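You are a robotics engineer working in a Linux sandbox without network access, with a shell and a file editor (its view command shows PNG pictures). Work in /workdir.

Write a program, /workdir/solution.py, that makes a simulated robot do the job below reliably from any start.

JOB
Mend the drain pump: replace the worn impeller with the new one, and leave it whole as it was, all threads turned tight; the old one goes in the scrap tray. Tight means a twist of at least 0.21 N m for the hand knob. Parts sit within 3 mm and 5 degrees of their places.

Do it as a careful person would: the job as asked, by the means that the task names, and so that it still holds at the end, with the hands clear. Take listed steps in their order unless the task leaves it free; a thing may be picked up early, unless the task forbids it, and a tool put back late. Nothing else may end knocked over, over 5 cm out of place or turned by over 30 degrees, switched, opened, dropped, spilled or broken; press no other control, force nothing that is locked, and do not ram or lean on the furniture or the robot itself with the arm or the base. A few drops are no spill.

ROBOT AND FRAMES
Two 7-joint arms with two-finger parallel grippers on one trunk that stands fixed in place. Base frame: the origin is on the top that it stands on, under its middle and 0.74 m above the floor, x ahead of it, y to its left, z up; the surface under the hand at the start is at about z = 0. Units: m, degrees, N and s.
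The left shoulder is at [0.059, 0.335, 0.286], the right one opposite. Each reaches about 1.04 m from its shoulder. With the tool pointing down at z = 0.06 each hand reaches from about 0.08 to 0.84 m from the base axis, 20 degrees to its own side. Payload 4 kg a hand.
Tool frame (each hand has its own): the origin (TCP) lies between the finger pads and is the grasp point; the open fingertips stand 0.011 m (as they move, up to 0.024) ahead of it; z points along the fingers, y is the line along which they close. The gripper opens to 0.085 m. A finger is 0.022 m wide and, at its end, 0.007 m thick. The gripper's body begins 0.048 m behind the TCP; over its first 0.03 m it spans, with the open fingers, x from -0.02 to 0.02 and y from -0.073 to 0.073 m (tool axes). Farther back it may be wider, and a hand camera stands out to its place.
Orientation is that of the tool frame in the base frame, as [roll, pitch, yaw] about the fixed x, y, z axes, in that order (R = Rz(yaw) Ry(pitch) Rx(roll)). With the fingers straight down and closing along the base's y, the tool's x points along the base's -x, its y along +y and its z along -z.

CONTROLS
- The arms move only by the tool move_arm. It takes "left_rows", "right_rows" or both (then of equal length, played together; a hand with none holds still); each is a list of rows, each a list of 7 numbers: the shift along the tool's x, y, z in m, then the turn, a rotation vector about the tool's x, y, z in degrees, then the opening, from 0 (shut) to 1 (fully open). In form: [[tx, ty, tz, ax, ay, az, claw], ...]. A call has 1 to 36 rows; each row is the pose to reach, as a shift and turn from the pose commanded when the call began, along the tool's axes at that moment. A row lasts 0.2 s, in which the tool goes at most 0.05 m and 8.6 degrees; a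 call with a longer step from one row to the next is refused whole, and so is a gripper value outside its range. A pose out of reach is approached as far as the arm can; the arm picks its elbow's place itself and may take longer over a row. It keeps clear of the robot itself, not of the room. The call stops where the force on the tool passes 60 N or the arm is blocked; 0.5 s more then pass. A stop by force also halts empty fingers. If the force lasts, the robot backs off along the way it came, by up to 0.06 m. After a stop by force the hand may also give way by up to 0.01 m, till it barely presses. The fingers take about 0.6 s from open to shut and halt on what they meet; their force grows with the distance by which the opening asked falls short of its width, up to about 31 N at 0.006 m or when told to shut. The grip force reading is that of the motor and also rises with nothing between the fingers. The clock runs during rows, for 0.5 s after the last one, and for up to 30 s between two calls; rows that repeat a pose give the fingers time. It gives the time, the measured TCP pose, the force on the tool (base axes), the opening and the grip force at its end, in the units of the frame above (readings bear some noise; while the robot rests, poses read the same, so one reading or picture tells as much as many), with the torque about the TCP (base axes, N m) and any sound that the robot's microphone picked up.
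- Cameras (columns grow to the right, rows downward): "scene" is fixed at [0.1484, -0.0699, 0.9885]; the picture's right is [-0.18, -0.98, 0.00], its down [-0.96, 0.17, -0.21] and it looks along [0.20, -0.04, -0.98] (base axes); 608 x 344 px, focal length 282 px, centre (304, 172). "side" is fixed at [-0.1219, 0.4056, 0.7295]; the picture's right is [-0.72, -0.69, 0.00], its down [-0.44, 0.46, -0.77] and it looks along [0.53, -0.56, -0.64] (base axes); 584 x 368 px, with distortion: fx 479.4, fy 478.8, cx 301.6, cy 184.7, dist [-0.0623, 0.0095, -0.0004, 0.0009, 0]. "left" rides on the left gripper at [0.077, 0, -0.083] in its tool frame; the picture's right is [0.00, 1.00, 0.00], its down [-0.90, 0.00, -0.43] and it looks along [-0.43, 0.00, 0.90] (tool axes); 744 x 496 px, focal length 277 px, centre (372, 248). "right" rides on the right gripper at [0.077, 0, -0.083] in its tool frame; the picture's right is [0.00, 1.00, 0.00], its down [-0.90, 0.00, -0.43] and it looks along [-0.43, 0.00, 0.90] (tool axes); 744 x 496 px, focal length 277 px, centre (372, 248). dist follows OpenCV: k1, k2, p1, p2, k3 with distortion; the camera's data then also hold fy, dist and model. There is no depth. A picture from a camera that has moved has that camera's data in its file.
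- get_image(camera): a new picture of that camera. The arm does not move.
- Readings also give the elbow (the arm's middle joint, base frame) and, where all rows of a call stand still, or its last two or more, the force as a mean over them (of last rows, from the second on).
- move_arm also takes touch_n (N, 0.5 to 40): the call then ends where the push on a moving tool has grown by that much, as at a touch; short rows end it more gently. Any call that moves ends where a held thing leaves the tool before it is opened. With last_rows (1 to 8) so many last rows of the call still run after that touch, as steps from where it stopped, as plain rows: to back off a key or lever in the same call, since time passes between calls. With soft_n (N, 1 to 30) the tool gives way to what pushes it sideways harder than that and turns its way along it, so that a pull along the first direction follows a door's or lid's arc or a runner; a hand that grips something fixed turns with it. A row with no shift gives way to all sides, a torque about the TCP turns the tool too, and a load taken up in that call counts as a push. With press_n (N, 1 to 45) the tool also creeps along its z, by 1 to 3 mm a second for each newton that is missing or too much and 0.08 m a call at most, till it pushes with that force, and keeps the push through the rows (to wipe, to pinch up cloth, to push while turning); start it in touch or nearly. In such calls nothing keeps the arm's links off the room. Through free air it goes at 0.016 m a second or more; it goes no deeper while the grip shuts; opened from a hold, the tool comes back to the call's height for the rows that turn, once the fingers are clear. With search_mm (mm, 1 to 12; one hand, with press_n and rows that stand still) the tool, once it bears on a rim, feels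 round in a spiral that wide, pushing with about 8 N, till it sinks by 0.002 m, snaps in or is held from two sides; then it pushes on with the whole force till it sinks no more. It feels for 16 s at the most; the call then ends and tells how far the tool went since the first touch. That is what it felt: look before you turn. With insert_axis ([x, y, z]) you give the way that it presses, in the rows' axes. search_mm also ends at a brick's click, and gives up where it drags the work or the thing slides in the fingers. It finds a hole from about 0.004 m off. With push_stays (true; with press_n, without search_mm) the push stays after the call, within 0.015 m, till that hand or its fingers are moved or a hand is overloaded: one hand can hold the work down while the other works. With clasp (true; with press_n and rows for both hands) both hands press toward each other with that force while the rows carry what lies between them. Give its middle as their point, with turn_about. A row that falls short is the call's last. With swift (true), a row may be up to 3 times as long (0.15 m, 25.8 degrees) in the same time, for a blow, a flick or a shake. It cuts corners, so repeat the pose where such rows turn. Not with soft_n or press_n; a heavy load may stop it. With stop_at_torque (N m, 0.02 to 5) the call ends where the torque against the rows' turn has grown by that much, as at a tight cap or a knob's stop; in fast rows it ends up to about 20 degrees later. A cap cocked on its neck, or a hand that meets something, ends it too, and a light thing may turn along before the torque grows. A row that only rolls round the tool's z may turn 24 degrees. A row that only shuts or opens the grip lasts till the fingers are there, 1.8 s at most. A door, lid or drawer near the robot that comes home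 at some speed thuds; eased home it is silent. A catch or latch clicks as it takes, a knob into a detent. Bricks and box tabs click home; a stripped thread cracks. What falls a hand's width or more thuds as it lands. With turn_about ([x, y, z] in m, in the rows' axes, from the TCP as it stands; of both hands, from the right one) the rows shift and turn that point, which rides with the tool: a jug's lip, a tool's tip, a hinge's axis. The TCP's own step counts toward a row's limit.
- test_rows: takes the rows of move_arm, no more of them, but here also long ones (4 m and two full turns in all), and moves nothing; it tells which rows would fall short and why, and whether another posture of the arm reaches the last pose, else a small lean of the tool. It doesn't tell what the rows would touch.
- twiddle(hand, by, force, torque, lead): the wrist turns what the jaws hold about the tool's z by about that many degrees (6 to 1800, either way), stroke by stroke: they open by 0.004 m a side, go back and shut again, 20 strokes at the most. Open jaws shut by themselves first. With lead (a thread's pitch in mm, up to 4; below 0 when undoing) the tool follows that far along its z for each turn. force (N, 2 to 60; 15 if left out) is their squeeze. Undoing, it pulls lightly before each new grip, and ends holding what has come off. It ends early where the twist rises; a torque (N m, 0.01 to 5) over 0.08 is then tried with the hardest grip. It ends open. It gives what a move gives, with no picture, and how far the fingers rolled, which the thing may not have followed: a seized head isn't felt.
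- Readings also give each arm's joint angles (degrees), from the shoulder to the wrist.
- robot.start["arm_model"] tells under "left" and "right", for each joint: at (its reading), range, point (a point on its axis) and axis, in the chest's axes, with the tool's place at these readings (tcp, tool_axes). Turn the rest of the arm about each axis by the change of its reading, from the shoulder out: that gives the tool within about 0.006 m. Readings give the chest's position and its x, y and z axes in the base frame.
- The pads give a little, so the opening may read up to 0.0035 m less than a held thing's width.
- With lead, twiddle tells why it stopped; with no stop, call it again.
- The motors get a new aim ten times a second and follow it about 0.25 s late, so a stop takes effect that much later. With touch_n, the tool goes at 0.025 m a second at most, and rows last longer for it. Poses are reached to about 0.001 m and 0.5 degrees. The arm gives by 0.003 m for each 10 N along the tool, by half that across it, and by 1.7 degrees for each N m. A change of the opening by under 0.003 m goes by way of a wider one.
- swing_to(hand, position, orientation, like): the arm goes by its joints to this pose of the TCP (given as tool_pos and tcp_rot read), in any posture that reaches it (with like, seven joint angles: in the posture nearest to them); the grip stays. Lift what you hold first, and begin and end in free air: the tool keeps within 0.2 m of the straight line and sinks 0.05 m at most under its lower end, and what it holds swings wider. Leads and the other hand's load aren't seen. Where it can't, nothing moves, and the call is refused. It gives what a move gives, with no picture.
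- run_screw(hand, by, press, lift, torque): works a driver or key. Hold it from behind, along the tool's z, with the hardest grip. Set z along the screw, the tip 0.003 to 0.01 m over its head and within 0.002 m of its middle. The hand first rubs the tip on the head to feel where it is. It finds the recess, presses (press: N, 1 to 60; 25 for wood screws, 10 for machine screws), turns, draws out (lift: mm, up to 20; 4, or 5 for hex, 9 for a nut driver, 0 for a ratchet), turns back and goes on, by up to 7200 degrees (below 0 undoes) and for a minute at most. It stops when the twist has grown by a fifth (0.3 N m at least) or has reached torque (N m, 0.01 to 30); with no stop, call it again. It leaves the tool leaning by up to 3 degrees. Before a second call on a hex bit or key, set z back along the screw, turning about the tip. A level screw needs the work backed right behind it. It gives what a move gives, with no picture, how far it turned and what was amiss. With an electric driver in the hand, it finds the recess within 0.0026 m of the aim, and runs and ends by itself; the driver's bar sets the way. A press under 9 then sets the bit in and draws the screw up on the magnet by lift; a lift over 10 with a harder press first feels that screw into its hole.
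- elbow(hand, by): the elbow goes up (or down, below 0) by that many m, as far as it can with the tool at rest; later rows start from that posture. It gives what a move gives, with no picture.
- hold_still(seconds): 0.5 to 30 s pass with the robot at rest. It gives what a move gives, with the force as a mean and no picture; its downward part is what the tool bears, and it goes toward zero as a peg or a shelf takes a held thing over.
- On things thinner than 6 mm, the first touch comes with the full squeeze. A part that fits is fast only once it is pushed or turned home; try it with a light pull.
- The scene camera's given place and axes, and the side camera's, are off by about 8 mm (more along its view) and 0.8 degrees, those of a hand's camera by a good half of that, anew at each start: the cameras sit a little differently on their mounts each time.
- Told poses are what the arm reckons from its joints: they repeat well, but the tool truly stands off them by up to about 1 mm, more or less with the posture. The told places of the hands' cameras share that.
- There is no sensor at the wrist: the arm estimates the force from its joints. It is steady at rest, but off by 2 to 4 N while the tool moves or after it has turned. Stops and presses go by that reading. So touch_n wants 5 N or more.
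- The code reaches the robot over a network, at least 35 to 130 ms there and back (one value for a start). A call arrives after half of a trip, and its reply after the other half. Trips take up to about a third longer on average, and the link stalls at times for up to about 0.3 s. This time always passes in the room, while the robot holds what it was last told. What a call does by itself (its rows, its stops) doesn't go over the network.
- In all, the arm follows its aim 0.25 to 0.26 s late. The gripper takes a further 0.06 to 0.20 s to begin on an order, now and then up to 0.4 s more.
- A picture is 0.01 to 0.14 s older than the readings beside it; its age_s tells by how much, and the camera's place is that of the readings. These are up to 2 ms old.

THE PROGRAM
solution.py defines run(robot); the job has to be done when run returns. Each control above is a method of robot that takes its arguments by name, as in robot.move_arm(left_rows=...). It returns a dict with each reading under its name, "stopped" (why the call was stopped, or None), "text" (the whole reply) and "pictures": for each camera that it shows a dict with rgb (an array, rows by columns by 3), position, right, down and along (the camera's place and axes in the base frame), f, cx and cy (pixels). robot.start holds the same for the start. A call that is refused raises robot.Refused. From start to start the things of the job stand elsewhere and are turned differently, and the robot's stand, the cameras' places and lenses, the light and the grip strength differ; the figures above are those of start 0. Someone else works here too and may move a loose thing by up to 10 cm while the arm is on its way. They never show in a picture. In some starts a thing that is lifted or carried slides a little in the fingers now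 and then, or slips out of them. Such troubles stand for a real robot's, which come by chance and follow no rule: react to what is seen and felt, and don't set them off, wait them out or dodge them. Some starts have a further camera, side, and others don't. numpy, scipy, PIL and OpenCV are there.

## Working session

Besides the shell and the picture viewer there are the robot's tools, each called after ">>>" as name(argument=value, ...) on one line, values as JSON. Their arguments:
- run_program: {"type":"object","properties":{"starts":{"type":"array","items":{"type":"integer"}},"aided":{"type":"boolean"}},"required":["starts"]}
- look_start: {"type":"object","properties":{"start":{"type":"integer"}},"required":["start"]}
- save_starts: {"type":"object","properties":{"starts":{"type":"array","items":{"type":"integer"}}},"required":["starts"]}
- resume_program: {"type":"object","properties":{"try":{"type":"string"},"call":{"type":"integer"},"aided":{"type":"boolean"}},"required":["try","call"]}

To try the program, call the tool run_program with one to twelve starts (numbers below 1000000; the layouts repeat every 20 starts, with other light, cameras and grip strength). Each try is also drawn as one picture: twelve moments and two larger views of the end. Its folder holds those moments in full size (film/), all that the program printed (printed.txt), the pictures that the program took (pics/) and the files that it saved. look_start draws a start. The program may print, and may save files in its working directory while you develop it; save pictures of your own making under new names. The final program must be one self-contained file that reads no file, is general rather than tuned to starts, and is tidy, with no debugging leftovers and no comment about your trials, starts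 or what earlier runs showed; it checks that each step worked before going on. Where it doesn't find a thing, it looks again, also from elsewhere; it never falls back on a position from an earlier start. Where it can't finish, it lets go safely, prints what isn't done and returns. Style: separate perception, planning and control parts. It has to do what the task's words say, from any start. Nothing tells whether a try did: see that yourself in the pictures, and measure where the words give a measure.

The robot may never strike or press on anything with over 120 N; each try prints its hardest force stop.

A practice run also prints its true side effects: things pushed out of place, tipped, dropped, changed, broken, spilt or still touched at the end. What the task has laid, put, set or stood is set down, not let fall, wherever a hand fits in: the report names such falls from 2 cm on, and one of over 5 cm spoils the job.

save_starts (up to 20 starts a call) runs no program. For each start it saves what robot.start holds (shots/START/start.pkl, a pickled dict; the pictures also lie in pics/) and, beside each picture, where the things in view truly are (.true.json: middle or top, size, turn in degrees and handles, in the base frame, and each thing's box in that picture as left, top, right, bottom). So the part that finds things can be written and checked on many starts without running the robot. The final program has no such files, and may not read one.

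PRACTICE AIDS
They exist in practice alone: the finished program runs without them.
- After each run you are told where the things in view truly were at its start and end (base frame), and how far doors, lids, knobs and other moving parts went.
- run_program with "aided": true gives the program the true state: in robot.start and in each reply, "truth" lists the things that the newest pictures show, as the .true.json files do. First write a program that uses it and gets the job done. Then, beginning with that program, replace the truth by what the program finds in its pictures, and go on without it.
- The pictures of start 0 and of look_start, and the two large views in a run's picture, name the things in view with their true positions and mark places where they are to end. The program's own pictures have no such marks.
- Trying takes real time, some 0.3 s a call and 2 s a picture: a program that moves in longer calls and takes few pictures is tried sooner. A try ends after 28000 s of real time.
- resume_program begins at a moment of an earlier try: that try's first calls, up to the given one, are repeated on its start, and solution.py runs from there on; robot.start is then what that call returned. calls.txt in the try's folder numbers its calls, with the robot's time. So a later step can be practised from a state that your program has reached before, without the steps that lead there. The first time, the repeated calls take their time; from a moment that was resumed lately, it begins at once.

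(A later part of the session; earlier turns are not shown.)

```bash
cd /workdir && cat src/f_control.py src/g_job.py; cat devtail.py
```

```text
# ======================================================================================
# Control
# ======================================================================================

WIDE_OPEN = 0.085
MOST_ROWS = 36


class Arm:
    """One arm.  Rows count from the pose last commanded, which is kept as aim."""

    def __init__(self, robot, hand):
        self.robot, self.hand, self.reply = robot, hand, robot.start
        model = robot.start["arm_model"][hand]
        self.shoulder = np.array(model["point"][0][:2])
        self.wrist_sense = -np.sign(np.dot(model["axis"][6], model["tool_axes"][2]))
        self.aim, self.claw = self.tool, min(self.opening, WIDE_OPEN)
        self.mount = Mount(robot.start["pictures"][hand], self.tool)

    @property
    def tool(self):
        axes = Rotation.from_euler("xyz", self.reply[self.hand + "_tcp_rot"], degrees=True).as_matrix()
        return pose_of(self.reply[self.hand + "_tool_pos"], axes=axes)

    @property
    def opening(self):
        return self.reply[self.hand + "_opening"]

    @property
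    def wrist(self):
        return self.wrist_sense * self.reply[self.hand + "_joint angles"][6]

    def upright(self, position, twist):
        """The tool pointing down, with the wrist turned this far from its middle."""
        x, y = np.subtract(position[:2], self.shoulder)
        return hand_down(position, np.degrees(np.arctan2(y, x)) + 180 + twist)

    def twist(self, tool):
        return wrap(yaw_of(tool) - yaw_of(self.upright(tool[:3, 3], 0)))

    def turn_to(self, goal):
        """The turn about the vertical that leads to goal without winding the wrist past its stop."""
        roughly = self.twist(goal) - self.wrist
        return roughly + wrap(yaw_of(goal) - yaw_of(self.aim) - roughly)

    def rows(self, poses, opening):
        steps = [np.linalg.inv(self.aim) @ pose for pose in poses]
        rows = [np.r_[step[:3, 3], rotvec_of(step), opening / WIDE_OPEN].round(7).tolist() for step in steps]
        return {self.hand + "_rows": rows}

    def route(self, goal):
        """The legs of the way to goal: up, across and down, unless it lies straight above or below."""
        turn = self.turn_to(goal)
        if apart(self.aim, goal) < 0.012 and abs(turn) < 20:
            return [line(self.aim, goal, turn)]
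        height = max(CARRY_HEIGHT, self.aim[2, 3], goal[2, 3])
        up, over = at_height(self.aim, height), at_height(goal, height)
        return [line(self.aim, up), line(up, over, turn), line(over, goal)]

    def reaches(self, goal):
        poses = [pose for leg in self.route(goal) for pose in leg[::-5][::-1]]
        return self.robot.test_rows(**self.rows(poses, self.claw))["text"].startswith("every row is in reach")

    def play(self, poses, opening=None, **options):
        """Run through the poses; tell whether the last one was reached without a stop."""
        self.claw = self.claw if opening is None else opening
        for first in range(0, len(poses), MOST_ROWS):
            part = poses[first:first + MOST_ROWS]
            self.reply = self.robot.move_arm(**self.rows(part, self.claw), **options)
            self.aim = self.tool if self.reply["stopped"] else part[-1]
            if self.reply["stopped"]:
                return False
        return True

    def follow(self, poses, opening=None):
        if not self.play(poses, opening):
            raise Setback(f"the arm was stopped: {self.reply['stopped']}")

    def travel(self, goal, opening=None):
        """Go to a pose through free air and come to rest there."""
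        *legs, last = self.route(goal)
        for leg, claw in zip(legs, (None, opening)):
            self.follow(leg, claw)
        self.follow(last + [goal, goal], opening)
        for _ in range(2):
            if self.is_at(goal, 0.0015, 0.7):
                return
            self.aim = self.tool
            self.follow(line(self.aim, goal) + [goal, goal])
        if not self.is_at(goal, 0.003, 1.5):
            raise Setback("the arm fell short of its aim")

    def is_at(self, goal, shift, turn):
        miss = np.linalg.inv(goal) @ self.tool
        return np.linalg.norm(miss[:3, 3]) < shift and np.linalg.norm(rotvec_of(miss)) < turn

    def grip(self, opening):
        self.follow([self.aim], opening)

    def feel(self, height, force, step):
        """Go straight up or down to a height; tell whether nothing was met on the way."""
        goal = at_height(self.aim, height)
        free = self.play(line(self.aim, goal, step=step), touch_n=force)
        self.aim = goal if free else at_height(goal, self.tool[2, 3])
        return free

    def gives(self, by):
        """Pull or push a little, up or down; tell whether the tool came along."""
        before = at_height(self.aim, self.tool[2, 3])
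        self.follow([raised(before, by)] * 2)
        if (self.tool[2, 3] - before[2, 3]) / by > 0.4:
            return True
        self.follow([before])
        return False

    def land(self, lowest):
        """Sink until something bears what the hand holds; tell whether that happened above lowest."""
        while not self.feel(lowest, 6, 0.002):
            if not self.gives(-0.002):
                return True
        return not self.gives(-0.002)

    def wiggle_in(self):
        """Press down and feel round for the way in."""
        self.play([self.aim] * 5, press_n=10, search_mm=3)
        self.aim = self.tool

    def roll(self, turn):
        """Turn the upright hand counter-clockwise, as seen from above."""
        angles = np.linspace(0, turn, int(np.ceil(abs(turn) / 12)) + 1)[1:]
        self.follow([self.aim @ pose_of(yaw=-angle) for angle in angles])

    def twist_tight(self, turn, torque):
        """Turn a knob clockwise; give the angle at which the torque was reached, or None."""
        self.reply = self.robot.twiddle(hand=self.hand, by=turn, force=30, torque=torque, lead=THREAD_PITCH * 1000)
        self.aim, self.claw = self.tool, self.opening
        if "rose to the torque" not in self.reply["text"]:
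            return None
        return float(re.search(r"fingers rolled: (-?[\d.]+)", self.reply["text"]).group(1))

    def view(self):
        picture = self.robot.get_image(camera=self.hand)["pictures"][self.hand]
        return View(picture, self.tool, self.mount, [(hand_shape(self.opening), self.tool)])


def line(start, goal, turn=None, step=0.04):
    """Poses, one for each row, straight from start to goal; turn is the part about the vertical."""
    turn = wrap(yaw_of(goal) - yaw_of(start)) if turn is None else turn
    shift = goal[:3, 3] - start[:3, 3]
    lean = rotvec_of((pose_of(yaw=turn) @ start)[:3, :3].T @ goal[:3, :3])
    count = int(max(np.linalg.norm(shift) / step, np.hypot(turn, np.linalg.norm(lean)) / 8)) + 1
    return [pose_of(start[:3, 3] + share * shift, share * turn) @ pose_of(axes=start[:3, :3] @ turned(share * lean))
            for share in np.arange(1, count + 1) / count]


# ======================================================================================
# The job
# ======================================================================================

HOVER = 0.045
TIGHT_TORQUE = 0.4
ATTEMPTS = 5


class Repair:
    """The steps of the job.  Each one checks its outcome and can be taken up again after a setback."""

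    def __init__(self, robot):
        self.arm, self.idle = Arm(robot, "right"), Arm(robot, "left")
        self.scene = Scene([self.arm.shoulder, self.idle.shoulder, (0, 0)])
        self.planner = Planner(self.scene, self.arm)
        self.table_views = []
        self.load, self.held = None, None
        self.wound = {}

    def steps(self):
        scene = self.scene
        yield "find the pump", self.find_pump
        yield "find the scrap tray and the new impeller", self.find_others
        for number, knob in enumerate(scene.knobs, 1):
            yield f"take off hand knob {number}", partial(self.take_off_knob, knob)
        for part in (scene.plate, scene.housing):
            yield f"take off the {part.name}", partial(self.take_off, part)
        yield "put the worn impeller in the scrap tray", self.scrap
        for part in (scene.new, scene.housing, scene.plate):
            yield f"fit the {part.name}", partial(self.fit, part)
        for number, knob in enumerate(scene.knobs, 1):
            yield f"start hand knob {number} on its stud", partial(self.start_thread, knob)
            yield f"run hand knob {number} down", partial(self.run_down, knob)
        yield "turn both hand knobs tight", self.tighten
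        yield "check the finished work", self.inspect

    # Looking

    def find_pump(self):
        self.idle.travel(self.idle.upright(PARKING, self.idle.wrist))
        for lookout in LOOKOUTS:
            overview = self.view_from(lookout)
            pump = find(LOOKS["pump"], [overview], TABLE_MIDDLE, TABLE_SPAN, rise=0.02)
            if pump is not None:
                views = [self.view_from(tool) for tool in rounds_of(pump)]
                pump = calibrate(self.arm.mount, at_height(pump, 0), views)
            if pump is not None:
                self.scene.place_pump(pump)
                self.table_views = self.scene.views_of(None, [overview] + views)
                return
        raise Setback("the pump is nowhere to be seen")

    def find_others(self):
        self.scene.sight(self.scene.leaflet, self.table_views)
        for thing in (self.scene.tray, self.scene.new):
            if not self.scene.sight(thing, self.table_views):
                self.search(thing)

    def view_from(self, tool):
        self.arm.travel(tool, None if self.load else WIDE_OPEN)
        return self.arm.view()

    def search(self, thing):
        for tool in [at_height(self.arm.aim, max(CARRY_HEIGHT, self.arm.aim[2, 3]))] + LOOKOUTS:
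            if self.scene.sight(thing, [self.view_from(tool)]):
                return
        raise Setback(f"the {thing.name} is nowhere to be seen")

    def look_at(self, thing):
        """Bring the thing's pose up to date; tell whether it was seen from here, where it was expected."""
        expected = thing.pose
        if self.scene.sight(thing, [self.arm.view()]):
            return apart(thing.pose, expected) < 0.003
        self.search(thing)
        return False

    def hover(self, thing, plan, opening=None):
        """Bring the hand over a thing, following it until it stays put; give the pose planned for it."""
        for _ in range(6):
            self.arm.travel(raised(plan(), HOVER), opening)
            if self.look_at(thing):
                return plan()
        raise Setback(f"the {thing.name} doesn't stay put")

    # Taking and putting

    def reach(self, part, grasp):
        """Lower the open fingers round a part."""
        self.arm.travel(raised(grasp, 0.03), part.grip.opening)
        if not self.arm.feel(grasp[2, 3], 10, 0.005):
            raise Setback(f"the fingers met something on the way to the {part.name}")
        if not part.seated and not self.scene.still_there(part, self.arm.view()):
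            raise Setback(f"the {part.name} has moved")

    def holds(self, part):
        return self.arm.claw == 0 and abs(self.arm.opening - part.grip.width) < 0.003

    def shut_on(self, part):
        self.arm.grip(0)
        if not self.holds(part):
            raise Setback(f"the fingers missed the {part.name}")

    def lift(self, part, held):
        self.load, self.held = part, held
        if not self.arm.feel(self.arm.aim[2, 3] + part.grip.draw, 15, 0.004):
            raise Setback(f"the {part.name} didn't come up freely")

    def take(self, part):
        grasp = self.hover(part, partial(self.planner.grasp, part), part.grip.opening)
        self.reach(part, grasp)
        self.shut_on(part)
        self.lift(part, np.linalg.inv(grasp) @ part.pose)

    def take_upright(self, part):
        """Take a part with the hand upright; one that is awkward to reach is first brought nearer."""
        self.take(part)
        if tilt_of(self.arm.aim) > 2:
            self.put_aside()
            self.take(part)

    def check_load(self):
        """See how the load sits in the fingers now; tell whether the picture showed it."""
        view = self.arm.view()
        if not self.holds(self.load):
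            raise Setback(f"the {self.load.name} has slipped out of the fingers")
        pose = self.scene.in_fingers(self.load, view.tool @ self.held, view)
        if pose is not None:
            self.held = np.linalg.inv(view.tool) @ pose
        return pose is not None

    def lower(self, tool, clearance):
        """Lower the load until it is borne, aiming at the place that it has with the tool at this pose.

        Gives how far above that place it came to rest.
        """
        place = tool @ self.held
        self.arm.travel(raised(tool, clearance + 0.012))
        self.check_load()
        tool = place @ np.linalg.inv(self.held)
        self.arm.travel(raised(tool, clearance))
        if not self.arm.land(tool[2, 3] - 0.006):
            raise Setback(f"nothing bears the {self.load.name}")
        self.check_load()
        return (self.arm.tool @ self.held)[2, 3] - place[2, 3]

    def release(self, height):
        """Let go of the load, which stands at this height, back off and see where it is."""
        part, self.load = self.load, None
        pose = self.arm.tool @ self.held
        self.scene.note(part, pose_of((*pose[:2, 3], height), yaw_of(pose)))
        self.arm.grip(part.grip.opening)
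        self.arm.travel(raised(self.arm.aim, HOVER))
        self.look_at(part)

    def put_aside(self):
        if self.lower(self.planner.onto_table(self.load, self.held, self.table_views), 0.025) > 0.0035:
            raise Setback(f"the {self.load.name} came down on something")
        self.release(0.0)

    # Opening the pump

    def take_off_knob(self, knob):
        if knob.seated:
            grasp = self.hover(knob, partial(self.planner.stud_grasp, knob, -STROKE / 2), knob.grip.opening)
        if knob.seated:
            self.reach(knob, grasp)
            self.unscrew(knob)
            self.lift(knob, np.linalg.inv(grasp) @ raised(knob.pose, THREAD_LENGTH))
            self.put_aside()

    def unscrew(self, knob):
        grasp = self.arm.aim
        for _ in range(12):
            self.shut_on(knob)
            self.arm.roll(STROKE)
            if self.arm.gives(0.0035):
                return
            self.arm.grip(knob.grip.opening)
            self.arm.roll(-STROKE)
            self.arm.follow([grasp])
        raise Setback("the hand knob doesn't come off")

    def take_off(self, part):
        if part.seated:
            self.take(part)
            self.put_aside()

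    def scrap(self):
        worn, tray = self.scene.worn, self.scene.tray
        if not self.scene.in_tray(worn):
            self.take(worn)
            if self.lower(self.hover(tray, partial(self.planner.into_tray, worn, self.held)), 0.028) > 0.005:
                raise Setback("the worn impeller came down on something")
            if not self.look_at(tray):
                raise Setback("the scrap tray has moved")
            self.release(TRAY_FLOOR)
        if not self.scene.in_tray(worn):
            raise Setback("the worn impeller isn't in the scrap tray")

    # Closing it

    def fit(self, part):
        self.take_upright(part)
        seat = self.scene.seat(part)[2, 3]
        if self.lower(self.planner.into_seat(part, self.held), part.grip.draw) > 0.003:
            self.arm.wiggle_in()
            self.check_load()
            if (self.arm.tool @ self.held)[2, 3] > seat + 0.004:
                raise Setback(f"the {part.name} doesn't go into its seat")
        self.release(seat)
        if not self.scene.sits_true(part):
            raise Setback(f"the {part.name} doesn't sit true")

    def start_thread(self, knob):
        self.take_upright(knob)
        stud = raised(self.scene.seat(knob), THREAD_LENGTH + knob.grip.height)
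        if abs(self.lower(self.arm.upright(stud[:3, 3], STROKE / 2), knob.grip.draw)) > 0.0045:
            raise Setback("the hand knob missed its stud")
        self.arm.follow([raised(self.arm.aim, -0.0015)])
        self.arm.roll(-STROKE)
        if self.arm.gives(0.0035):
            raise Setback("the thread didn't catch")
        self.wound[knob] = STROKE
        self.release((self.arm.tool @ self.held)[2, 3])

    def run_down(self, knob):
        """Turn a knob on by the length of its thread, so that both meet the plate together."""
        whole = 360 * THREAD_LENGTH / THREAD_PITCH
        self.reach_for_knob(knob, STROKE / 2)
        while self.wound[knob] < whole:
            turn = min(STROKE, whole - self.wound[knob])
            self.shut_on(knob)
            self.wound[knob] += turn
            self.arm.roll(-turn)
            self.arm.grip(knob.grip.opening)
            if self.wound[knob] < whole:
                self.arm.roll(turn)

    def reach_for_knob(self, knob, twist):
        grasp = self.hover(knob, partial(self.planner.stud_grasp, knob, twist), knob.grip.opening)
        if not knob.seated:
            raise Setback("the hand knob isn't on its stud")
        self.reach(knob, grasp)

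    def tighten(self):
        """Tighten the knobs by turns until each, one after the other, takes the torque almost at once."""
        firm = 0
        for knob in self.scene.knobs * 10:
            self.reach_for_knob(knob, 60)
            rolled = self.arm.twist_tight(90, TIGHT_TORQUE)
            firm = firm + 1 if rolled is not None and rolled < 30 else 0
            if firm == len(self.scene.knobs):
                return
        raise Setback("the hand knobs don't come tight")

    def inspect(self):
        scene = self.scene
        views = [self.view_from(tool) for tool in rounds_of(scene.pump)[1:3]]
        for part in (scene.housing, scene.plate, *scene.knobs):
            if not (scene.sight(part, views) and scene.sits_true(part)):
                raise Setback(f"the {part.name} isn't seen in its place")

    # After a setback, and at the end

    def recover(self):
        """Get the hand empty and clear, and find again what it has lost."""
        part = self.load
        if part and self.holds(part) and self.arm.feel(max(CARRY_HEIGHT, self.arm.aim[2, 3]), 20, 0.005):
            view = self.arm.view()
            for thing in self.scene.things:
                if thing not in (part, self.scene.leaflet) and not thing.seated:
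                    self.scene.sight(thing, [view])
            self.put_aside()
            return
        self.let_go()
        if part:
            self.scene.note(part, pose_of(self.arm.aim[:2, 3]))
            self.search(part)

    def lay_down(self):
        """Stand the load on the table without any check, as a last resort."""
        tool = self.planner.onto_table(self.load, self.held, self.table_views)
        self.arm.travel(raised(tool, HOVER))
        self.arm.land(tool[2, 3] - 0.015)

    def withdraw(self):
        self.let_go()
        self.arm.travel(LOOKOUTS[0], WIDE_OPEN)

    def let_go(self):
        self.load = None
        if self.arm.claw == 0:
            self.arm.grip(min(WIDE_OPEN, self.arm.opening + 0.009))
        self.arm.travel(at_height(self.arm.aim, max(CARRY_HEIGHT, self.arm.aim[2, 3])))


def persist(robot, step, recover=None):
    """Try a step until it works; tell whether it did."""
    for attempt in range(ATTEMPTS):
        try:
            if attempt and recover:
                recover()
            step()
            return True
        except (Setback, robot.Refused) as setback:
            print(f"Setback: {setback}")
    return False


def run(robot):
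    repair = Repair(robot)
    steps = list(repair.steps())
    while steps and persist(robot, steps[0][1], repair.recover):
        steps.pop(0)
    if repair.load and not persist(robot, repair.recover):
        persist(robot, repair.lay_down)
    persist(robot, repair.withdraw)
    print("Not done: " + "; ".join(name for name, _ in steps) if steps else "The pump is mended.")


# ---- development logging (not part of the final program)
import builtins, pickle, time, traceback
_run = run
def run(robot):
    log = open('log.txt', 'w'); DATA = []; S = {'truth': None, 't': 0}
    def say(*a): builtins.print('%6.1f' % S['t'], *a, file=log, flush=True)
    def both(*a): say(*a); builtins.print('%6.1f' % S['t'], *a)
    globals()['print'] = both
    def P(p): return 'None' if p is None else '(%.1f %.1f %.1f y%.1f t%.0f)' % (*(p[:3, 3] * 1000), yaw_of(p), tilt_of(p))
    def truth(name, near):
        T = [t for t in S['truth'] or [] if t['name'] == name]
        if not T or near is None: return ''
        t = min(T, key=lambda t: np.linalg.norm(np.array(t['centre'][:2]) - near[:2, 3]))
        p = pose_of((*t['centre'][:2], t['foot_top_z'][0]), t['yaw'] + (0 if 'knob' in name else 90))
        p = p @ pose_of((0.0138, 0)) if 'housing' in name else p @ pose_of((-0.0965, 0)) if name == 'leaflet' else p
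        return 'err(%.1f %.1f %.1f y%.0f) tilt %s' % (*((near - p)[:3, 3] * 1000), wrap(yaw_of(near) - yaw_of(p), LOOKS[name].shape.period), t['tilt'])
    class Proxy:
        Refused = robot.Refused; start = robot.start
        def __getattr__(s, name):
            def call(**kw):
                r = getattr(robot, name)(**kw)
                if name == 'test_rows':
                    if not r['text'].startswith('every'): say('   unreachable', r['text'][:150])
                    return r
                if name == 'get_image':
                    S['truth'] = r.get('truth'); r = {**S['last'], **r}
                    DATA.append(dict(tag='/'.join(f.name for f in traceback.extract_stack()[-6:-2]), t=r['t'], cam={k: v for k, v in r['pictures']['right'].items() if k != 'rgb'}, pos=np.array(r['right_tool_pos']), R=Rotation.from_euler('xyz', r['right_tcp_rot'], degrees=True).as_matrix(), op=r['right_opening'], truth=S['truth'], hand='right'))
                    return r
                S['t'] = r['t']; S['last'] = {k: v for k, v in r.items() if k != 'pictures'}
                who = [f.name for f in traceback.extract_stack()[:-1] if f.name not in ('play', 'follow', 'wrapped')][-1]
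                say('     ', who, len(kw.get('right_rows', [])), np.round(np.array(r['right_tool_pos']) * 1000, 1), r['right_tcp_rot'], 'F', r['right_force'], 'op', r['right_opening'], 'q7', r['right_joint angles'][6], *[x[:110] for x in r['text'].split('\n') if not x.startswith(('left', 'right', 'chest', 't:'))])
                return r
            return call
    def hook(cls, name, after):
        f = getattr(cls, name)
        def wrapped(self, *a, **k):
            t = time.process_time(); r = f(self, *a, **k); say('  ', name, *after(self, r, *a), 'pic', len(DATA) - 1, '%.1fs' % (time.process_time() - t)); return r
        setattr(cls, name, wrapped)
    hook(Scene, 'sight', lambda s, r, th, v: (th.name, r, P(th.pose), 'seated' * th.seated, truth(th.name, th.pose), 'a%.2f' % agreement(th.look, th.pose, s.views_of(th, v)) if r else ''))
    hook(Scene, 'note', lambda s, r, th, p: (th.name, P(p), truth(th.name, p)))
    hook(Scene, 'in_fingers', lambda s, r, th, e, v: (th.name, P(e), P(r), truth(th.name, e if r is None else r), 'a%.2f' % agreement(th.look, r, s.views_of(th, [v])) if r is not None else ''))
    hook(Scene, 'still_there', lambda s, r, th, v: (th.name, r, truth(th.name, th.pose), 'a%.2f' % agreement(th.look, th.pose, s.views_of(th, [v]))))
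    hook(Scene, 'place_pump', lambda s, r, p: (P(p),))
    hook(Planner, 'choose', lambda s, r, *a: (P(r),))
    hook(Repair, 'lower', lambda s, r, *a: ('%.1f' % (r * 1000),))
    hook(Repair, 'find_pump', lambda s, r: (S.update(error=s.arm.mount.error, told=s.arm.mount.told, pump=s.scene.pump), s.arm.mount.error))
    steps = Repair.steps
    def noisy(self):
        for name, f in steps(self):
            yield name, (lambda name=name, f=f: (say('==', name), f()))
    Repair.steps = noisy
    try: _run(Proxy())
    except Exception: both(traceback.format_exc())
    finally: pickle.dump(DATA, open('data.pkl', 'wb')); S.pop('truth'); pickle.dump(S, open('state.pkl', 'wb')); log.close()
```

View /workdir/start0/pics/000_side.png

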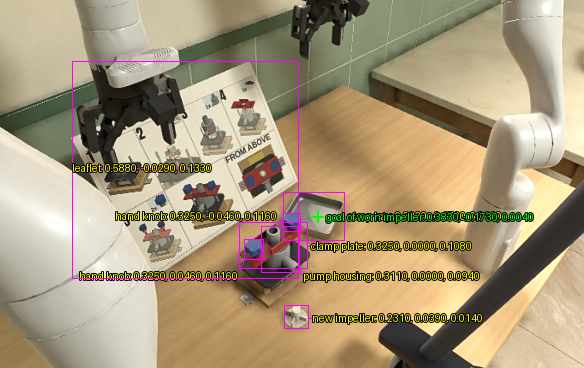

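```bash
cd /workdir && cat ed.py dev.py moved.py knobs.py ds.py mont.py; ls runs | tail -20; ls runs/011_start5; nproc
```

```text
def ed(f,*pairs):
    f='/workdir/'+f; s=open(f).read()
    for a,b in zip(pairs[::2],pairs[1::2]):
        assert s.count(a)==1,(s.count(a),a)
        s=s.replace(a,b)
    open(f,'w').write(s)
import sys,glob,numpy as np,cv2
from ds import *
for f in sorted(glob.glob('/workdir/src/[a-z]_*.py')): exec(compile(open(f).read(),f,'exec'))
np.set_printoptions(precision=2,suppress=True,linewidth=200)
def mkview(e,mount):
    return View(pic(e),pose_of(e['pos'],axes=e['R']),mount,[(hand_shape(e['op']),pose_of(e['pos'],axes=e['R']))])
def tr(e,name): return [t for t in e['truth'] if t['name']==name]
def draw(view,items,box=None,sc=4):
    im=view.rgb.astype(np.uint8)
    P=[view.outline(s,p)[1] for s,p in items]
    if box is None:
        A=np.vstack(P); lo=np.maximum(A.min(0)-12,0).astype(int); hi=np.minimum(A.max(0)+12,im.shape[1::-1]).astype(int)
    else: lo,hi=np.array(box[:2]),np.array(box[2:])
    if sc>50: sc=sc/max(hi-lo)
    im=cv2.resize(im[lo[1]:hi[1],lo[0]:hi[0]],None,fx=sc,fy=sc,interpolation=cv2.INTER_CUBIC)
    for p in P:
        for u in (p-lo+0.5)*sc-0.5: cv2.circle(im,tuple(np.round(u).astype(int)),1,(0,255,0),-1)
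    return im
def sheet(ims,out,cols=3):
    h=max(i.shape[0] for i in ims); w=max(i.shape[1] for i in ims)
    W=np.zeros((h*((len(ims)+cols-1)//cols),w*cols,3),np.uint8)
    for k,i in enumerate(ims): W[h*(k//cols):h*(k//cols)+i.shape[0],w*(k%cols):w*(k%cols)+i.shape[1]]=i
    cv2.imwrite(out,W[:,:,::-1])
def calib(d):
    m=Mount(d[1]['cam'],pose_of(d[1]['pos'],axes=d[1]['R'])); V=[mkview(e,m) for e in d[2:7]]
    c=tr(d[2],'clamp plate')[0]['centre']; P=pose_of(c[:2])
    m.error[:3]=E0.get(d[0]['file'].split('/')[3][4:],np.zeros(3))
    P=refine(PUMP,P,V,[.01,.01,0,0,0,5],m,reaches=(20,20,16,16,12,12,8,8,6,6,4,4,3,2,2,1.5,1.5))
    return m,V,P,c
E0={}
def mount(r,d):
    m=Mount(d[1]['cam'],pose_of(d[1]['pos'],axes=d[1]['R'])); m.error=pickle.load(open('/workdir/mounts.pkl','rb'))[r]; return m
def tpose(e,name,near=None):
    T=tr(e,name)
    if not T: return None
    t=min(T,key=lambda t:np.linalg.norm(np.array(t['centre'][:2])-e['pos'][:2]))
    P=pose_of((*t['centre'][:2],t['foot_top_z'][0]),t['yaw']+(0 if 'knob' in name else 90))
    return P@pose_of((0.0138,0)) if 'housing' in name else P
def anypose(d,name):
    for e in d:
        P=tpose(e,name)
        if P is not None: return P@pose_of((-0.0965,0)) if name=='leaflet' else P
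def load2(r):
    d=load(r); S=pickle.load(open(f'/workdir/runs/{r}/state.pkl','rb'))
    m=Mount(d[0]['cam'],pose_of(d[0]['pos'],axes=d[0]['R'])); m.told=S['told']; m.error=S['error']
    return d,m,S['pump']
from ds import *
import sys
for r in sys.argv[1:]:
    d=load(r); last={}
    for i,e in enumerate(d):
        for t in e['truth'] or []:
            if t['name'] in ('leaflet','scrap tray'):
                c=(t['centre'],t['yaw'])
                if t['name'] in last and np.abs(np.subtract(last[t['name']][0][0],c[0])).max()>0.0011: print(r,t['name'],last[t['name']],'->',c,i,e['t'],e['tag'])
                last[t['name']]=c,i,e['t']
from ds import *
import sys
for r in sys.argv[1:]:
    d=load(r); print(r)
    for i,e in enumerate(d):
        if e['t']>570 and i<len(d)-8: print('  ',i,e['t'],e['tag'][-40:],'tool',round(np.degrees(np.arctan2(-e['R'][0,1],e['R'][1,1]))),[(t['centre'][1],t['yaw'],t['foot_top_z'][0],t['tilt']) for t in e['truth'] if t['name']=='hand knob' and t['centre'][2]>.1],[(t['tilt'],t['foot_top_z']) for t in e['truth'] if 'plate' in t['name']])
import pickle,glob,numpy as np,cv2
def load(run):
    d=pickle.load(open(f'/workdir/runs/{run}/data.pkl','rb'))
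    fs=[f for f in sorted(glob.glob(f'/workdir/runs/{run}/pics/*t.png')) if '/000_' not in f]
    for e,f in zip(d,fs): e['file']=f
    return d
def pic(e):
    p=dict(e['cam']); p['rgb']=cv2.imread(e['file'])[:,:,::-1].copy(); return p
RUNS=['007_start%d'%i for i in (1,4,5,6,7,8,9,10,11,12,13,27)]
R8=['008_start%d'%i for i in (0,1,2,3,4,5,8,10,13,15,17,19)]
if __name__=='__main__':
    import sys
    d=load(sys.argv[1]); print(' '.join(d[int(i)]['file'] for i in sys.argv[2:]))
import sys
from PIL import Image, ImageDraw
# usage: mont.py out cols rot crop(x0,y0,x1,y1 or -) scale files...
out,cols,rot,crop,sc=sys.argv[1:6]; fs=sys.argv[6:]
cols=int(cols); sc=float(sc); ims=[]
for f in fs:
    im=Image.open(f).convert('RGB')
    if crop!='-': im=im.crop(tuple(map(int,crop.split(','))))
    if int(rot): im=im.rotate(int(rot),expand=True)
    if sc!=1: im=im.resize((int(im.width*sc),int(im.height*sc)),Image.LANCZOS)
    ImageDraw.Draw(im).text((3,3),'/'.join(f.split('/')[-3:]),fill=(255,255,0))
    ims.append(im)
w=max(i.width for i in ims);h=max(i.height for i in ims)
W=Image.new('RGB',(w*cols,h*((len(ims)+cols-1)//cols)))
for k,i in enumerate(ims): W.paste(i,(w*(k%cols),h*(k//cols)))
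W.save(out)
008_start10
008_start13
008_start15
008_start17
008_start19
008_start2
008_start3
008_start4
008_start5
008_start8
009_start1
009_start3
009_start5
009_start8
010_start1
010_start5
011_start1
011_start3
011_start5
011_start8
calls.txt
data.pkl
film
film.png
log.txt
pics
printed.txt
solution.py
state.pkl
2
```

```bash
cd /workdir && grep -v "^.\{6\}       " runs/011_start5/log.txt | cut -c1-170 | head -150
```

```text
   0.0 == find the pump
  35.4    place_pump (225.0 149.9 0.0 y0.1 t0) pic 5 0.0s
  35.4    find_pump None [-0.00203988 -0.00065867  0.004123    0.38359901  0.03085844 -0.06364748] pic 5 8.3s
  35.4 == find the scrap tray and the new impeller
  35.4    note leaflet (379.6 194.5 0.0 y-10.8 t0) err(2.4 0.1 0.0 y0) tilt 0 pic 5 0.0s
  35.4    sight leaflet True (379.6 194.5 0.0 y-10.8 t0)  err(2.4 0.1 0.0 y0) tilt 0 a0.65 pic 5 3.4s
  35.4    note scrap tray (295.7 -138.8 0.0 y90.8 t0) err(0.7 1.2 0.0 y1) tilt 0 pic 5 0.0s
  35.4    sight scrap tray True (295.7 -138.8 0.0 y90.8 t0)  err(0.7 1.2 0.0 y1) tilt 0 a0.89 pic 5 4.9s
  35.4    note new impeller (207.0 272.3 0.0 y3.4 t0) err(0.0 -0.7 0.0 y0) tilt 0 pic 5 0.0s
  35.4    sight new impeller True (207.0 272.3 0.0 y3.4 t0)  err(0.0 -0.7 0.0 y0) tilt 0 a0.70 pic 5 3.2s
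  35.4 == take off hand knob 1
  54.5    note hand knob (225.4 194.8 105.8 y54.6 t0) err(0.4 -1.2 1.8 y1) tilt 0 pic 6 0.0s
  54.5    sight hand knob True (224.9 195.9 104.0 y54.6 t0) seated err(-0.1 -0.1 -0.0 y1) tilt 0 a0.84 pic 6 0.2s
 176.4    choose (280.0 20.0 32.5 y-8.9 t0) pic 6 0.0s
 181.3    in_fingers hand knob (280.2 19.4 36.9 y-44.8 t0) (280.2 19.4 34.6 y-44.7 t0) err(-0.8 0.4 0.6 y0) tilt 0 a0.85 pic 7 0.1s
 188.2    in_fingers hand knob (280.6 19.3 0.7 y-44.7 t0) (280.6 19.2 0.7 y-44.7 t0) err(-0.4 0.2 0.7 y0) tilt 0 a0.80 pic 8 0.1s
 188.2    lower 0.7 pic 8 0.2s
 188.2    note hand knob (280.6 19.2 0.0 y-44.7 t0) err(-0.4 0.2 0.0 y0) tilt 0 pic 8 0.0s
 190.8    note hand knob (281.3 19.1 0.0 y26.6 t0) err(0.3 0.1 0.0 y-0) tilt 0 pic 9 0.0s
 190.8    sight hand knob True (281.3 19.1 0.0 y26.6 t0)  err(0.3 0.1 0.0 y-0) tilt 0 a0.90 pic 9 0.2s
 190.8 == take off hand knob 2
 200.3    note hand knob (225.8 102.6 106.8 y54.1 t0) err(0.8 -1.4 2.8 y0) tilt 0 pic 10 0.0s
 200.3    sight hand knob True (225.1 103.9 104.0 y54.1 t0) seated err(0.1 -0.1 -0.0 y0) tilt 0 a0.89 pic 10 0.2s
 324.1    choose (330.0 180.0 32.5 y-53.9 t0) pic 10 0.0s
 330.0    in_fingers hand knob (330.7 179.7 36.9 y-90.1 t0) (330.6 179.9 36.7 y-89.9 t0) err(-0.4 -0.1 -0.3 y0) tilt 0 a0.86 pic 11 0.1s
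 336.9    in_fingers hand knob (330.3 179.4 0.0 y-89.9 t0) (330.3 179.4 0.1 y-89.6 t0) err(0.3 -0.6 0.1 y0) tilt 0 a0.68 pic 12 0.1s
 336.9    lower 0.1 pic 12 0.3s
 336.9    note hand knob (330.3 179.4 0.0 y-89.6 t0) err(0.3 -0.6 0.0 y0) tilt 0 pic 12 0.0s
 340.0    note hand knob (330.2 179.2 0.0 y54.7 t0) err(0.2 -0.8 0.0 y1) tilt 0 pic 13 0.0s
 340.0    sight hand knob True (330.2 179.2 0.0 y54.7 t0)  err(0.2 -0.8 0.0 y1) tilt 0 a0.79 pic 13 0.2s
 340.0 == take off the clamp plate
 340.0    choose (225.0 149.9 125.8 y-89.9 t0) pic 13 0.0s
 344.7    note clamp plate (224.9 149.7 100.0 y0.1 t0) err(-0.1 -0.3 -0.0 y0) tilt 0 pic 14 0.0s
 344.7    sight clamp plate True (225.0 149.9 99.8 y0.1 t0) seated err(0.0 -0.1 -0.2 y0) tilt 0 a0.81 pic 14 0.4s
 344.7    choose (225.0 149.9 125.8 y-89.9 t0) pic 14 0.0s
 353.0    choose (470.0 -160.0 26.0 y-134.9 t0) pic 14 0.0s
 358.8    in_fingers clamp plate (470.0 -160.8 36.8 y-45.0 t0) (470.0 -160.9 36.7 y-44.8 t0) err(-0.0 -0.9 -0.3 y0) tilt 0 a0.89 pic 15 0.1s
 365.8    in_fingers clamp plate (470.2 -160.6 -0.1 y-44.8 t0) (470.2 -160.6 -0.0 y-44.8 t0) err(-0.8 -0.6 -0.0 y0) tilt 0 a0.76 pic 16 0.1s
 365.8    lower -0.0 pic 16 0.4s
 365.8    note clamp plate (470.2 -160.6 0.0 y-44.8 t0) err(-0.8 -0.6 0.0 y0) tilt 0 pic 16 0.0s
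 368.4    note clamp plate (469.6 -161.1 0.0 y135.2 t0) err(-0.4 -1.1 0.0 y0) tilt 0 pic 17 0.0s
 368.4    sight clamp plate True (469.6 -161.1 0.0 y135.2 t0)  err(-0.4 -1.1 0.0 y0) tilt 0 a0.75 pic 17 0.4s
 368.4 == take off the pump housing
 368.4    choose (225.0 149.9 128.0 y0.1 t0) pic 17 0.0s
 375.6    note pump housing (224.7 149.8 58.2 y0.1 t0) err(-0.1 -0.2 0.2 y0) tilt 0 pic 18 0.0s
 375.6    sight pump housing True (225.0 149.9 58.0 y0.1 t0) seated err(0.2 -0.1 -0.0 y0) tilt 0 a0.83 pic 18 0.6s
 375.6    choose (225.0 149.9 128.0 y0.1 t0) pic 18 0.0s
 383.6    choose (160.0 -20.0 70.0 y45.1 t0) pic 18 0.0s
 388.4    in_fingers pump housing (160.2 -20.6 37.1 y44.9 t0) (160.1 -20.7 36.7 y40.1 t0) err(0.5 0.4 0.7 y0) tilt 1 a0.76 pic 19 0.4s
 395.6    in_fingers pump housing (160.2 -20.4 -0.7 y44.9 t0) (160.1 -20.5 0.1 y44.8 t0) err(0.3 -0.3 0.1 y-0) tilt 0 a0.78 pic 20 0.3s
 395.6    lower 0.1 pic 20 0.8s
 395.6    note pump housing (160.1 -20.5 0.0 y44.8 t0) err(0.3 -0.3 0.0 y-0) tilt 0 pic 20 0.0s
 398.4    note pump housing (160.1 -20.5 0.0 y44.8 t0) err(0.3 -0.3 0.0 y-0) tilt 0 pic 21 0.0s
 398.4    sight pump housing True (160.1 -20.5 0.0 y44.8 t0)  err(0.3 -0.3 0.0 y-0) tilt 0 a0.83 pic 21 0.7s
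 398.4 == put the worn impeller in the scrap tray
 398.4    choose (225.0 149.9 104.0 y-89.9 t0) pic 21 0.0s
 406.3    note worn impeller (225.1 148.7 62.5 y0.1 t0) err(0.1 -1.3 -1.5 y0) tilt 0 pic 22 0.0s
 406.3    sight worn impeller True (225.0 149.9 64.0 y0.1 t0) seated err(0.0 -0.1 -0.0 y0) tilt 0 a0.68 pic 22 0.4s
 406.3    choose (225.0 149.9 104.0 y-89.9 t0) pic 22 0.0s
 413.6    choose (295.7 -138.8 44.0 y-89.2 t0) pic 22 0.0s
 418.6    note scrap tray (294.9 -140.8 0.0 y0.1 t0) err(-0.1 -0.8 0.0 y0) tilt 0 pic 23 0.0s
 418.6    sight scrap tray True (294.9 -140.8 0.0 y0.1 t0)  err(-0.1 -0.8 0.0 y0) tilt 0 a0.93 pic 23 0.4s
 418.6    choose (294.9 -140.8 44.0 y-89.9 t0) pic 23 0.0s
 420.4    in_fingers worn impeller (295.1 -141.7 44.7 y0.1 t0) (295.2 -141.6 44.2 y-4.6 t0) err(0.2 -0.6 -0.8 y-18) tilt 0 a0.66 pic 24 0.2s
 427.6    in_fingers worn impeller (295.3 -141.3 3.3 y0.0 t0) (295.2 -141.2 3.7 y-0.4 t0) err(0.2 -0.2 -0.3 y-17) tilt 0 a0.72 pic 25 0.1s
 427.6    lower -0.3 pic 25 0.4s
 427.6    note scrap tray (294.7 -140.9 0.0 y-0.1 t0) err(-0.3 -0.9 0.0 y-0) tilt 0 pic 26 0.0s
 427.6    sight scrap tray True (294.7 -140.9 0.0 y-0.1 t0)  err(-0.3 -0.9 0.0 y-0) tilt 0 a0.92 pic 26 0.4s
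 427.6    note worn impeller (295.2 -141.2 4.0 y-0.4 t0) err(0.2 -0.2 0.0 y-17) tilt 0 pic 26 0.0s
 430.8    note worn impeller (295.2 -140.8 4.0 y17.4 t0) err(0.2 0.2 0.0 y0) tilt 0 pic 27 0.0s
 430.8    sight worn impeller True (295.2 -140.8 4.0 y17.4 t0)  err(0.2 0.2 0.0 y0) tilt 0 a0.71 pic 27 0.3s
 430.8 == fit the new impeller
 430.8    choose (207.0 272.3 40.0 y-86.6 t0) pic 27 0.0s
 437.1    note new impeller (207.2 272.0 0.0 y3.3 t0) err(0.2 -1.0 0.0 y0) tilt 0 pic 28 0.0s
 437.1    sight new impeller True (207.2 272.0 0.0 y3.3 t0)  err(0.2 -1.0 0.0 y0) tilt 0 a0.72 pic 28 0.3s
 437.1    choose (207.2 272.0 40.0 y-86.7 t0) pic 28 0.0s
 440.8    still_there new impeller True err(0.2 -1.0 0.0 y0) tilt 0 a0.73 pic 29 0.1s
 444.5    choose (225.0 149.9 104.0 y-89.9 t0) pic 29 0.0s
 448.7    in_fingers new impeller (225.2 149.3 103.7 y-0.1 t0) (225.2 149.5 101.5 y-0.7 t0) err(0.2 -0.5 -1.5 y-1) tilt 1 a0.67 pic 30 0.1s
 456.4    in_fingers new impeller (225.0 149.6 61.8 y-0.2 t0) (225.0 149.6 63.9 y0.6 t0) err(0.0 -0.4 -0.1 y1) tilt 0 a0.75 pic 31 0.2s
 456.4    lower -0.1 pic 31 0.5s
 456.4    note new impeller (225.0 149.6 64.0 y0.6 t0) err(0.0 -0.4 -0.0 y1) tilt 0 pic 31 0.0s
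 459.1    note new impeller (225.0 149.8 64.5 y0.5 t0) err(-0.0 -0.2 0.5 y1) tilt 0 pic 32 0.0s
 459.1    sight new impeller True (225.0 149.9 64.0 y0.5 t0) seated err(0.0 -0.1 -0.0 y1) tilt 0 a0.76 pic 32 0.3s
 459.1 == fit the pump housing
 459.1    choose (160.1 -20.5 70.0 y44.8 t0) pic 32 0.0s
 466.2    note pump housing (160.1 -20.6 0.0 y44.8 t0) err(0.3 -0.4 0.0 y-0) tilt 0 pic 33 0.0s
 466.2    sight pump housing True (160.1 -20.6 0.0 y44.8 t0)  err(0.3 -0.4 0.0 y-0) tilt 0 a0.82 pic 33 0.5s
 466.2    choose (160.1 -20.6 70.0 y44.8 t0) pic 33 0.0s
 471.3    still_there pump housing True err(0.3 -0.4 0.0 y-0) tilt 0 a0.81 pic 34 0.2s
 475.9    choose (225.0 149.9 128.0 y0.1 t0) pic 34 0.0s
 480.1    in_fingers pump housing (224.5 151.0 114.9 y0.4 t0) (223.9 150.9 114.5 y0.2 t0) err(0.1 -0.1 0.5 y0) tilt 0 a0.77 pic 35 0.2s
 489.4    in_fingers pump housing (225.1 150.6 57.7 y0.3 t0) (224.8 150.7 58.1 y0.3 t0) err(0.0 -0.3 0.1 y0) tilt 0 a0.82 pic 36 0.2s
 489.4    lower 0.1 pic 36 0.6s
 489.4    note pump housing (224.8 150.7 58.0 y0.3 t0) err(0.0 -0.3 -0.0 y0) tilt 0 pic 36 0.0s
 492.4    note pump housing (224.7 150.6 58.0 y0.3 t0) err(-0.1 -0.4 -0.0 y0) tilt 0 pic 37 0.0s
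 492.4    sight pump housing True (225.0 149.9 58.0 y0.3 t0) seated err(0.2 -1.1 -0.0 y0) tilt 0 a0.74 pic 37 0.6s
 492.4 == fit the clamp plate
 492.4    choose (469.6 -161.1 26.0 y-134.8 t0) pic 37 0.0s
 499.7    note clamp plate (470.0 -160.8 0.0 y135.2 t0) err(-0.0 -0.8 0.0 y0) tilt 0 pic 38 0.0s
 499.7    sight clamp plate True (470.0 -160.8 0.0 y135.2 t0)  err(-0.0 -0.8 0.0 y0) tilt 0 a0.75 pic 38 0.4s
 499.7    choose (470.0 -160.8 26.0 y-134.8 t0) pic 38 0.0s
 504.7    still_there clamp plate True err(-0.0 -0.8 0.0 y0) tilt 0 a0.75 pic 39 0.1s
 509.2    choose (225.0 149.9 125.8 y-89.9 t0) pic 39 0.0s
 514.6    in_fingers clamp plate (225.9 149.7 152.7 y179.8 t0) (225.9 150.0 152.9 y179.9 t0) err(-0.1 -1.0 -0.1 y-0) tilt 0 a0.83 pic 40 0.1s
 523.2    in_fingers clamp plate (225.8 150.4 99.8 y179.9 t0) (225.7 150.6 99.7 y179.7 t0) err(-0.3 -0.4 -0.3 y-0) tilt 0 a0.83 pic 41 0.1s
 523.2    lower -0.1 pic 41 0.3s
 523.2    note clamp plate (225.7 150.6 99.8 y179.7 t0) err(-0.3 -0.4 -0.2 y-0) tilt 0 pic 41 0.0s
 525.8    note clamp plate (225.5 150.2 99.2 y-0.3 t0) err(-0.5 -0.8 -0.8 y-0) tilt 0 pic 42 0.0s
 525.8    sight clamp plate True (225.0 149.9 99.8 y-0.3 t0) seated err(-1.0 -1.1 -0.2 y-0) tilt 0 a0.76 pic 42 0.4s
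 525.8 == start hand knob 1 on its stud
 525.8    choose (281.3 19.1 32.5 y-117.4 t0) pic 42 0.0s
 530.6    note hand knob (281.1 18.9 0.0 y26.1 t0) err(0.1 -0.1 0.0 y-1) tilt 0 pic 43 0.0s
 530.6    sight hand knob True (281.1 18.9 0.0 y26.1 t0)  err(0.1 -0.1 0.0 y-1) tilt 0 a0.85 pic 43 0.2s
 530.6    choose (281.1 18.9 32.5 y-117.9 t0) pic 43 0.0s
 534.2    still_there hand knob True err(0.1 -0.1 0.0 y-1) tilt 0 a0.82 pic 44 0.2s
 544.3    in_fingers hand knob (225.3 196.0 136.7 y-179.7 t0) (225.2 195.9 137.5 y-179.8 t0) err(0.2 -0.1 0.5 y-1) tilt 1 a0.87 pic 45 0.1s
 550.3    in_fingers hand knob (224.8 196.1 110.2 y-179.7 t0) (224.5 195.9 110.5 y-179.6 t0) err(-0.5 -0.1 0.5 y0) tilt 0 a0.87 pic 46 0.1s
 550.3    lower 0.5 pic 46 0.3s
 558.5    note hand knob (225.0 195.3 109.6 y-107.5 t0) err(-0.0 -0.7 -0.4 y1) tilt 0 pic 46 0.0s
 561.4    note hand knob (225.3 195.1 110.5 y36.7 t0) err(0.3 -0.9 1.5 y-0) tilt 0 pic 47 0.0s
 561.4    sight hand knob True (224.9 195.9 104.0 y36.7 t0) seated err(-0.1 -0.1 -5.0 y-0) tilt 0 a0.59 pic 47 0.2s
 561.4 == run hand knob 1 down
 571.5    note hand knob (224.4 195.6 110.4 y36.4 t0) err(-0.6 -0.4 1.4 y-1) tilt 0 pic 48 0.0s
 571.5    sight hand knob True (224.9 195.9 104.0 y36.4 t0) seated err(-0.1 -0.1 -5.0 y-1) tilt 0 a0.59 pic 48 0.3s
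 659.1 == start hand knob 2 on its stud
 659.1    choose (330.2 179.2 32.5 y-89.3 t0) pic 48 0.0s
 663.2    note hand knob (330.2 179.3 0.0 y55.4 t0) err(0.2 -0.7 0.0 y1) tilt 0 pic 49 0.0s
 663.2    sight hand knob True (330.2 179.3 0.0 y55.4 t0)  err(0.2 -0.7 0.0 y1) tilt 0 a0.81 pic 49 0.3s
 663.2    choose (330.2 179.3 32.5 y-88.6 t0) pic 49 0.0s
 666.9    still_there hand knob True err(0.2 -0.7 0.0 y1) tilt 0 a0.82 pic 50 0.1s
 676.2    in_fingers hand knob (225.1 103.7 136.9 y177.0 t0) (225.0 103.7 137.4 y176.3 t0) err(-0.0 -0.3 0.4 y0) tilt 1 a0.85 pic 51 0.1s
 682.0    in_fingers hand knob (224.8 103.8 110.5 y177.1 t0) (224.6 103.7 110.6 y177.2 t0) err(-0.4 -0.3 0.6 y0) tilt 0 a0.88 pic 52 0.1s
 682.0    lower 0.6 pic 52 0.4s
 690.3    note hand knob (225.1 103.5 109.9 y-110.6 t0) err(0.1 -0.5 -0.1 y0) tilt 0 pic 52 0.0s
 693.5    note hand knob (225.2 102.5 111.6 y33.8 t0) err(0.2 -1.5 2.6 y1) tilt 0 pic 53 0.0s
 693.5    sight hand knob True (225.1 103.9 104.0 y33.8 t0) seated err(0.1 -0.1 -5.0 y1) tilt 0 a0.61 pic 53 0.4s
 693.5 == run hand knob 2 down
 703.8    note hand knob (224.3 103.3 111.2 y33.4 t0) err(-0.7 -0.7 2.2 y0) tilt 0 pic 54 0.0s
 703.8    sight hand knob True (225.1 103.9 104.0 y33.4 t0) seated err(0.1 -0.1 -5.0 y0) tilt 0 a0.61 pic 54 0.3s
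 798.9 == turn both hand knobs tight
 803.6    note hand knob (224.7 196.3 105.7 y35.1 t0) err(-0.3 0.3 1.7 y0) tilt 0 pic 55 0.0s
 803.6    sight hand knob True (224.9 195.9 104.0 y35.1 t0) seated err(-0.1 -0.1 -0.0 y0) tilt 0 a0.89 pic 55 0.3s
 824.5    note hand knob (225.0 103.7 103.9 y34.1 t0) err(0.0 -0.3 -0.1 y1) tilt 0 pic 56 0.0s
 824.5    sight hand knob True (225.1 103.9 104.0 y34.1 t0) seated err(0.1 -0.1 -0.0 y1) tilt 0 a0.85 pic 56 0.2s
 841.3 == check the finished work
 851.0    sight pump housing False (225.0 149.9 58.0 y0.3 t0) seated err(0.2 -1.1 -0.0 y0) tilt 0  pic 58 0.4s
 851.0 Setback: the pump housing isn't seen in its place
 852.7 == check the finished work
 862.8    sight pump housing False (225.0 149.9 58.0 y0.3 t0) seated err(0.2 -1.1 -0.0 y0) tilt 0  pic 60 0.5s
```

```bash
cd /workdir && cat t15.py; echo ------; cat t16.py; ls shots/0 shots/0/pics; python mont.py v/scenes.png 4 0 130,20,480,300 1.1 $(for i in $(seq 0 19); do ls shots/$i/pics/*scene.png; done)
```

```text
from dev import *
import dev,time
def err(P,T,per): return 'none' if P is None else '(%.1f,%.1f,%.1f)'%(*((P[:2,3]-T[:2,3])*1000),wrap(yaw_of(P)-yaw_of(T),per))
for r in (R8+RUNS)[int(sys.argv[1])::2]:
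    d=load(r); m=mount(r,d); e0=m.error; m.error=np.zeros(6)
    T=pose_of(tr(d[2],'clamp plate')[0]['centre'][:2]); o=r
    V=[mkview(e,m) for e in d[:7] if e['hand']=='right']; t=time.time()
    pump=find(LOOKS['pump'],[V[-6]],pose_of((.35,0)),.42,rise=.02); o+=err(pump,T,360)
    pump=calibrate(m,pose_of(pump[:2,3]),V[-5:]); o+=err(pump,T,360)+' %s %.2f'%((m.error-e0)*[1e3,1e3,1e3,1,1,1],min(agreement(LOOKS['pump'],pump,[v]) for v in V[-5:]))
    B=[(PUMP,pump)]
    for k in ('leaflet','scrap tray','new impeller'):
        T=anypose(d,k); L=LOOKS[k]; W=[v.behind(B) for v in V]
        P=find(L,W,pose_of((0.35,0)),0.42); o+=' | %s %s %.2f'%(k[:4],err(P,T,L.shape.period),agreement(L,P,W))
        B=B+[(L.shape,P)]
    print(o,'%.0fs'%(time.time()-t),flush=True)
------
from dev import *
ims=[]
for r,i in (('010_start1',6),('010_start5',6),('010_start5',10)):
    d,m,pump=load2(r); sc=Scene([]); sc.place_pump(pump); v=mkview(d[i],m)
    k=min(sc.knobs,key=lambda k:apart(k.pose,v.tool)); V=sc.views_of(k,[v])
    P=find(k.look,V,k.pose,.01,rise=.005); print((P-k.pose)[:3,3]*1000)
    ims+=[draw(V[0],[(KNOB,P)],sc=600),draw(V[0],[(KNOB,pose_of(k.pose[:3,3],yaw_of(P)))],sc=600)]
sheet(ims[::2]+ims[1::2],'v/m1.png',3)
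shots/0:
pics
start.pkl

shots/0/pics:
000_left.json
000_left.png
000_left.true.json
000_right.json
000_right.png
000_right.true.json
000_scene.json
000_scene.png
000_scene.true.json
000_side.json
000_side.png
000_side.true.json
```

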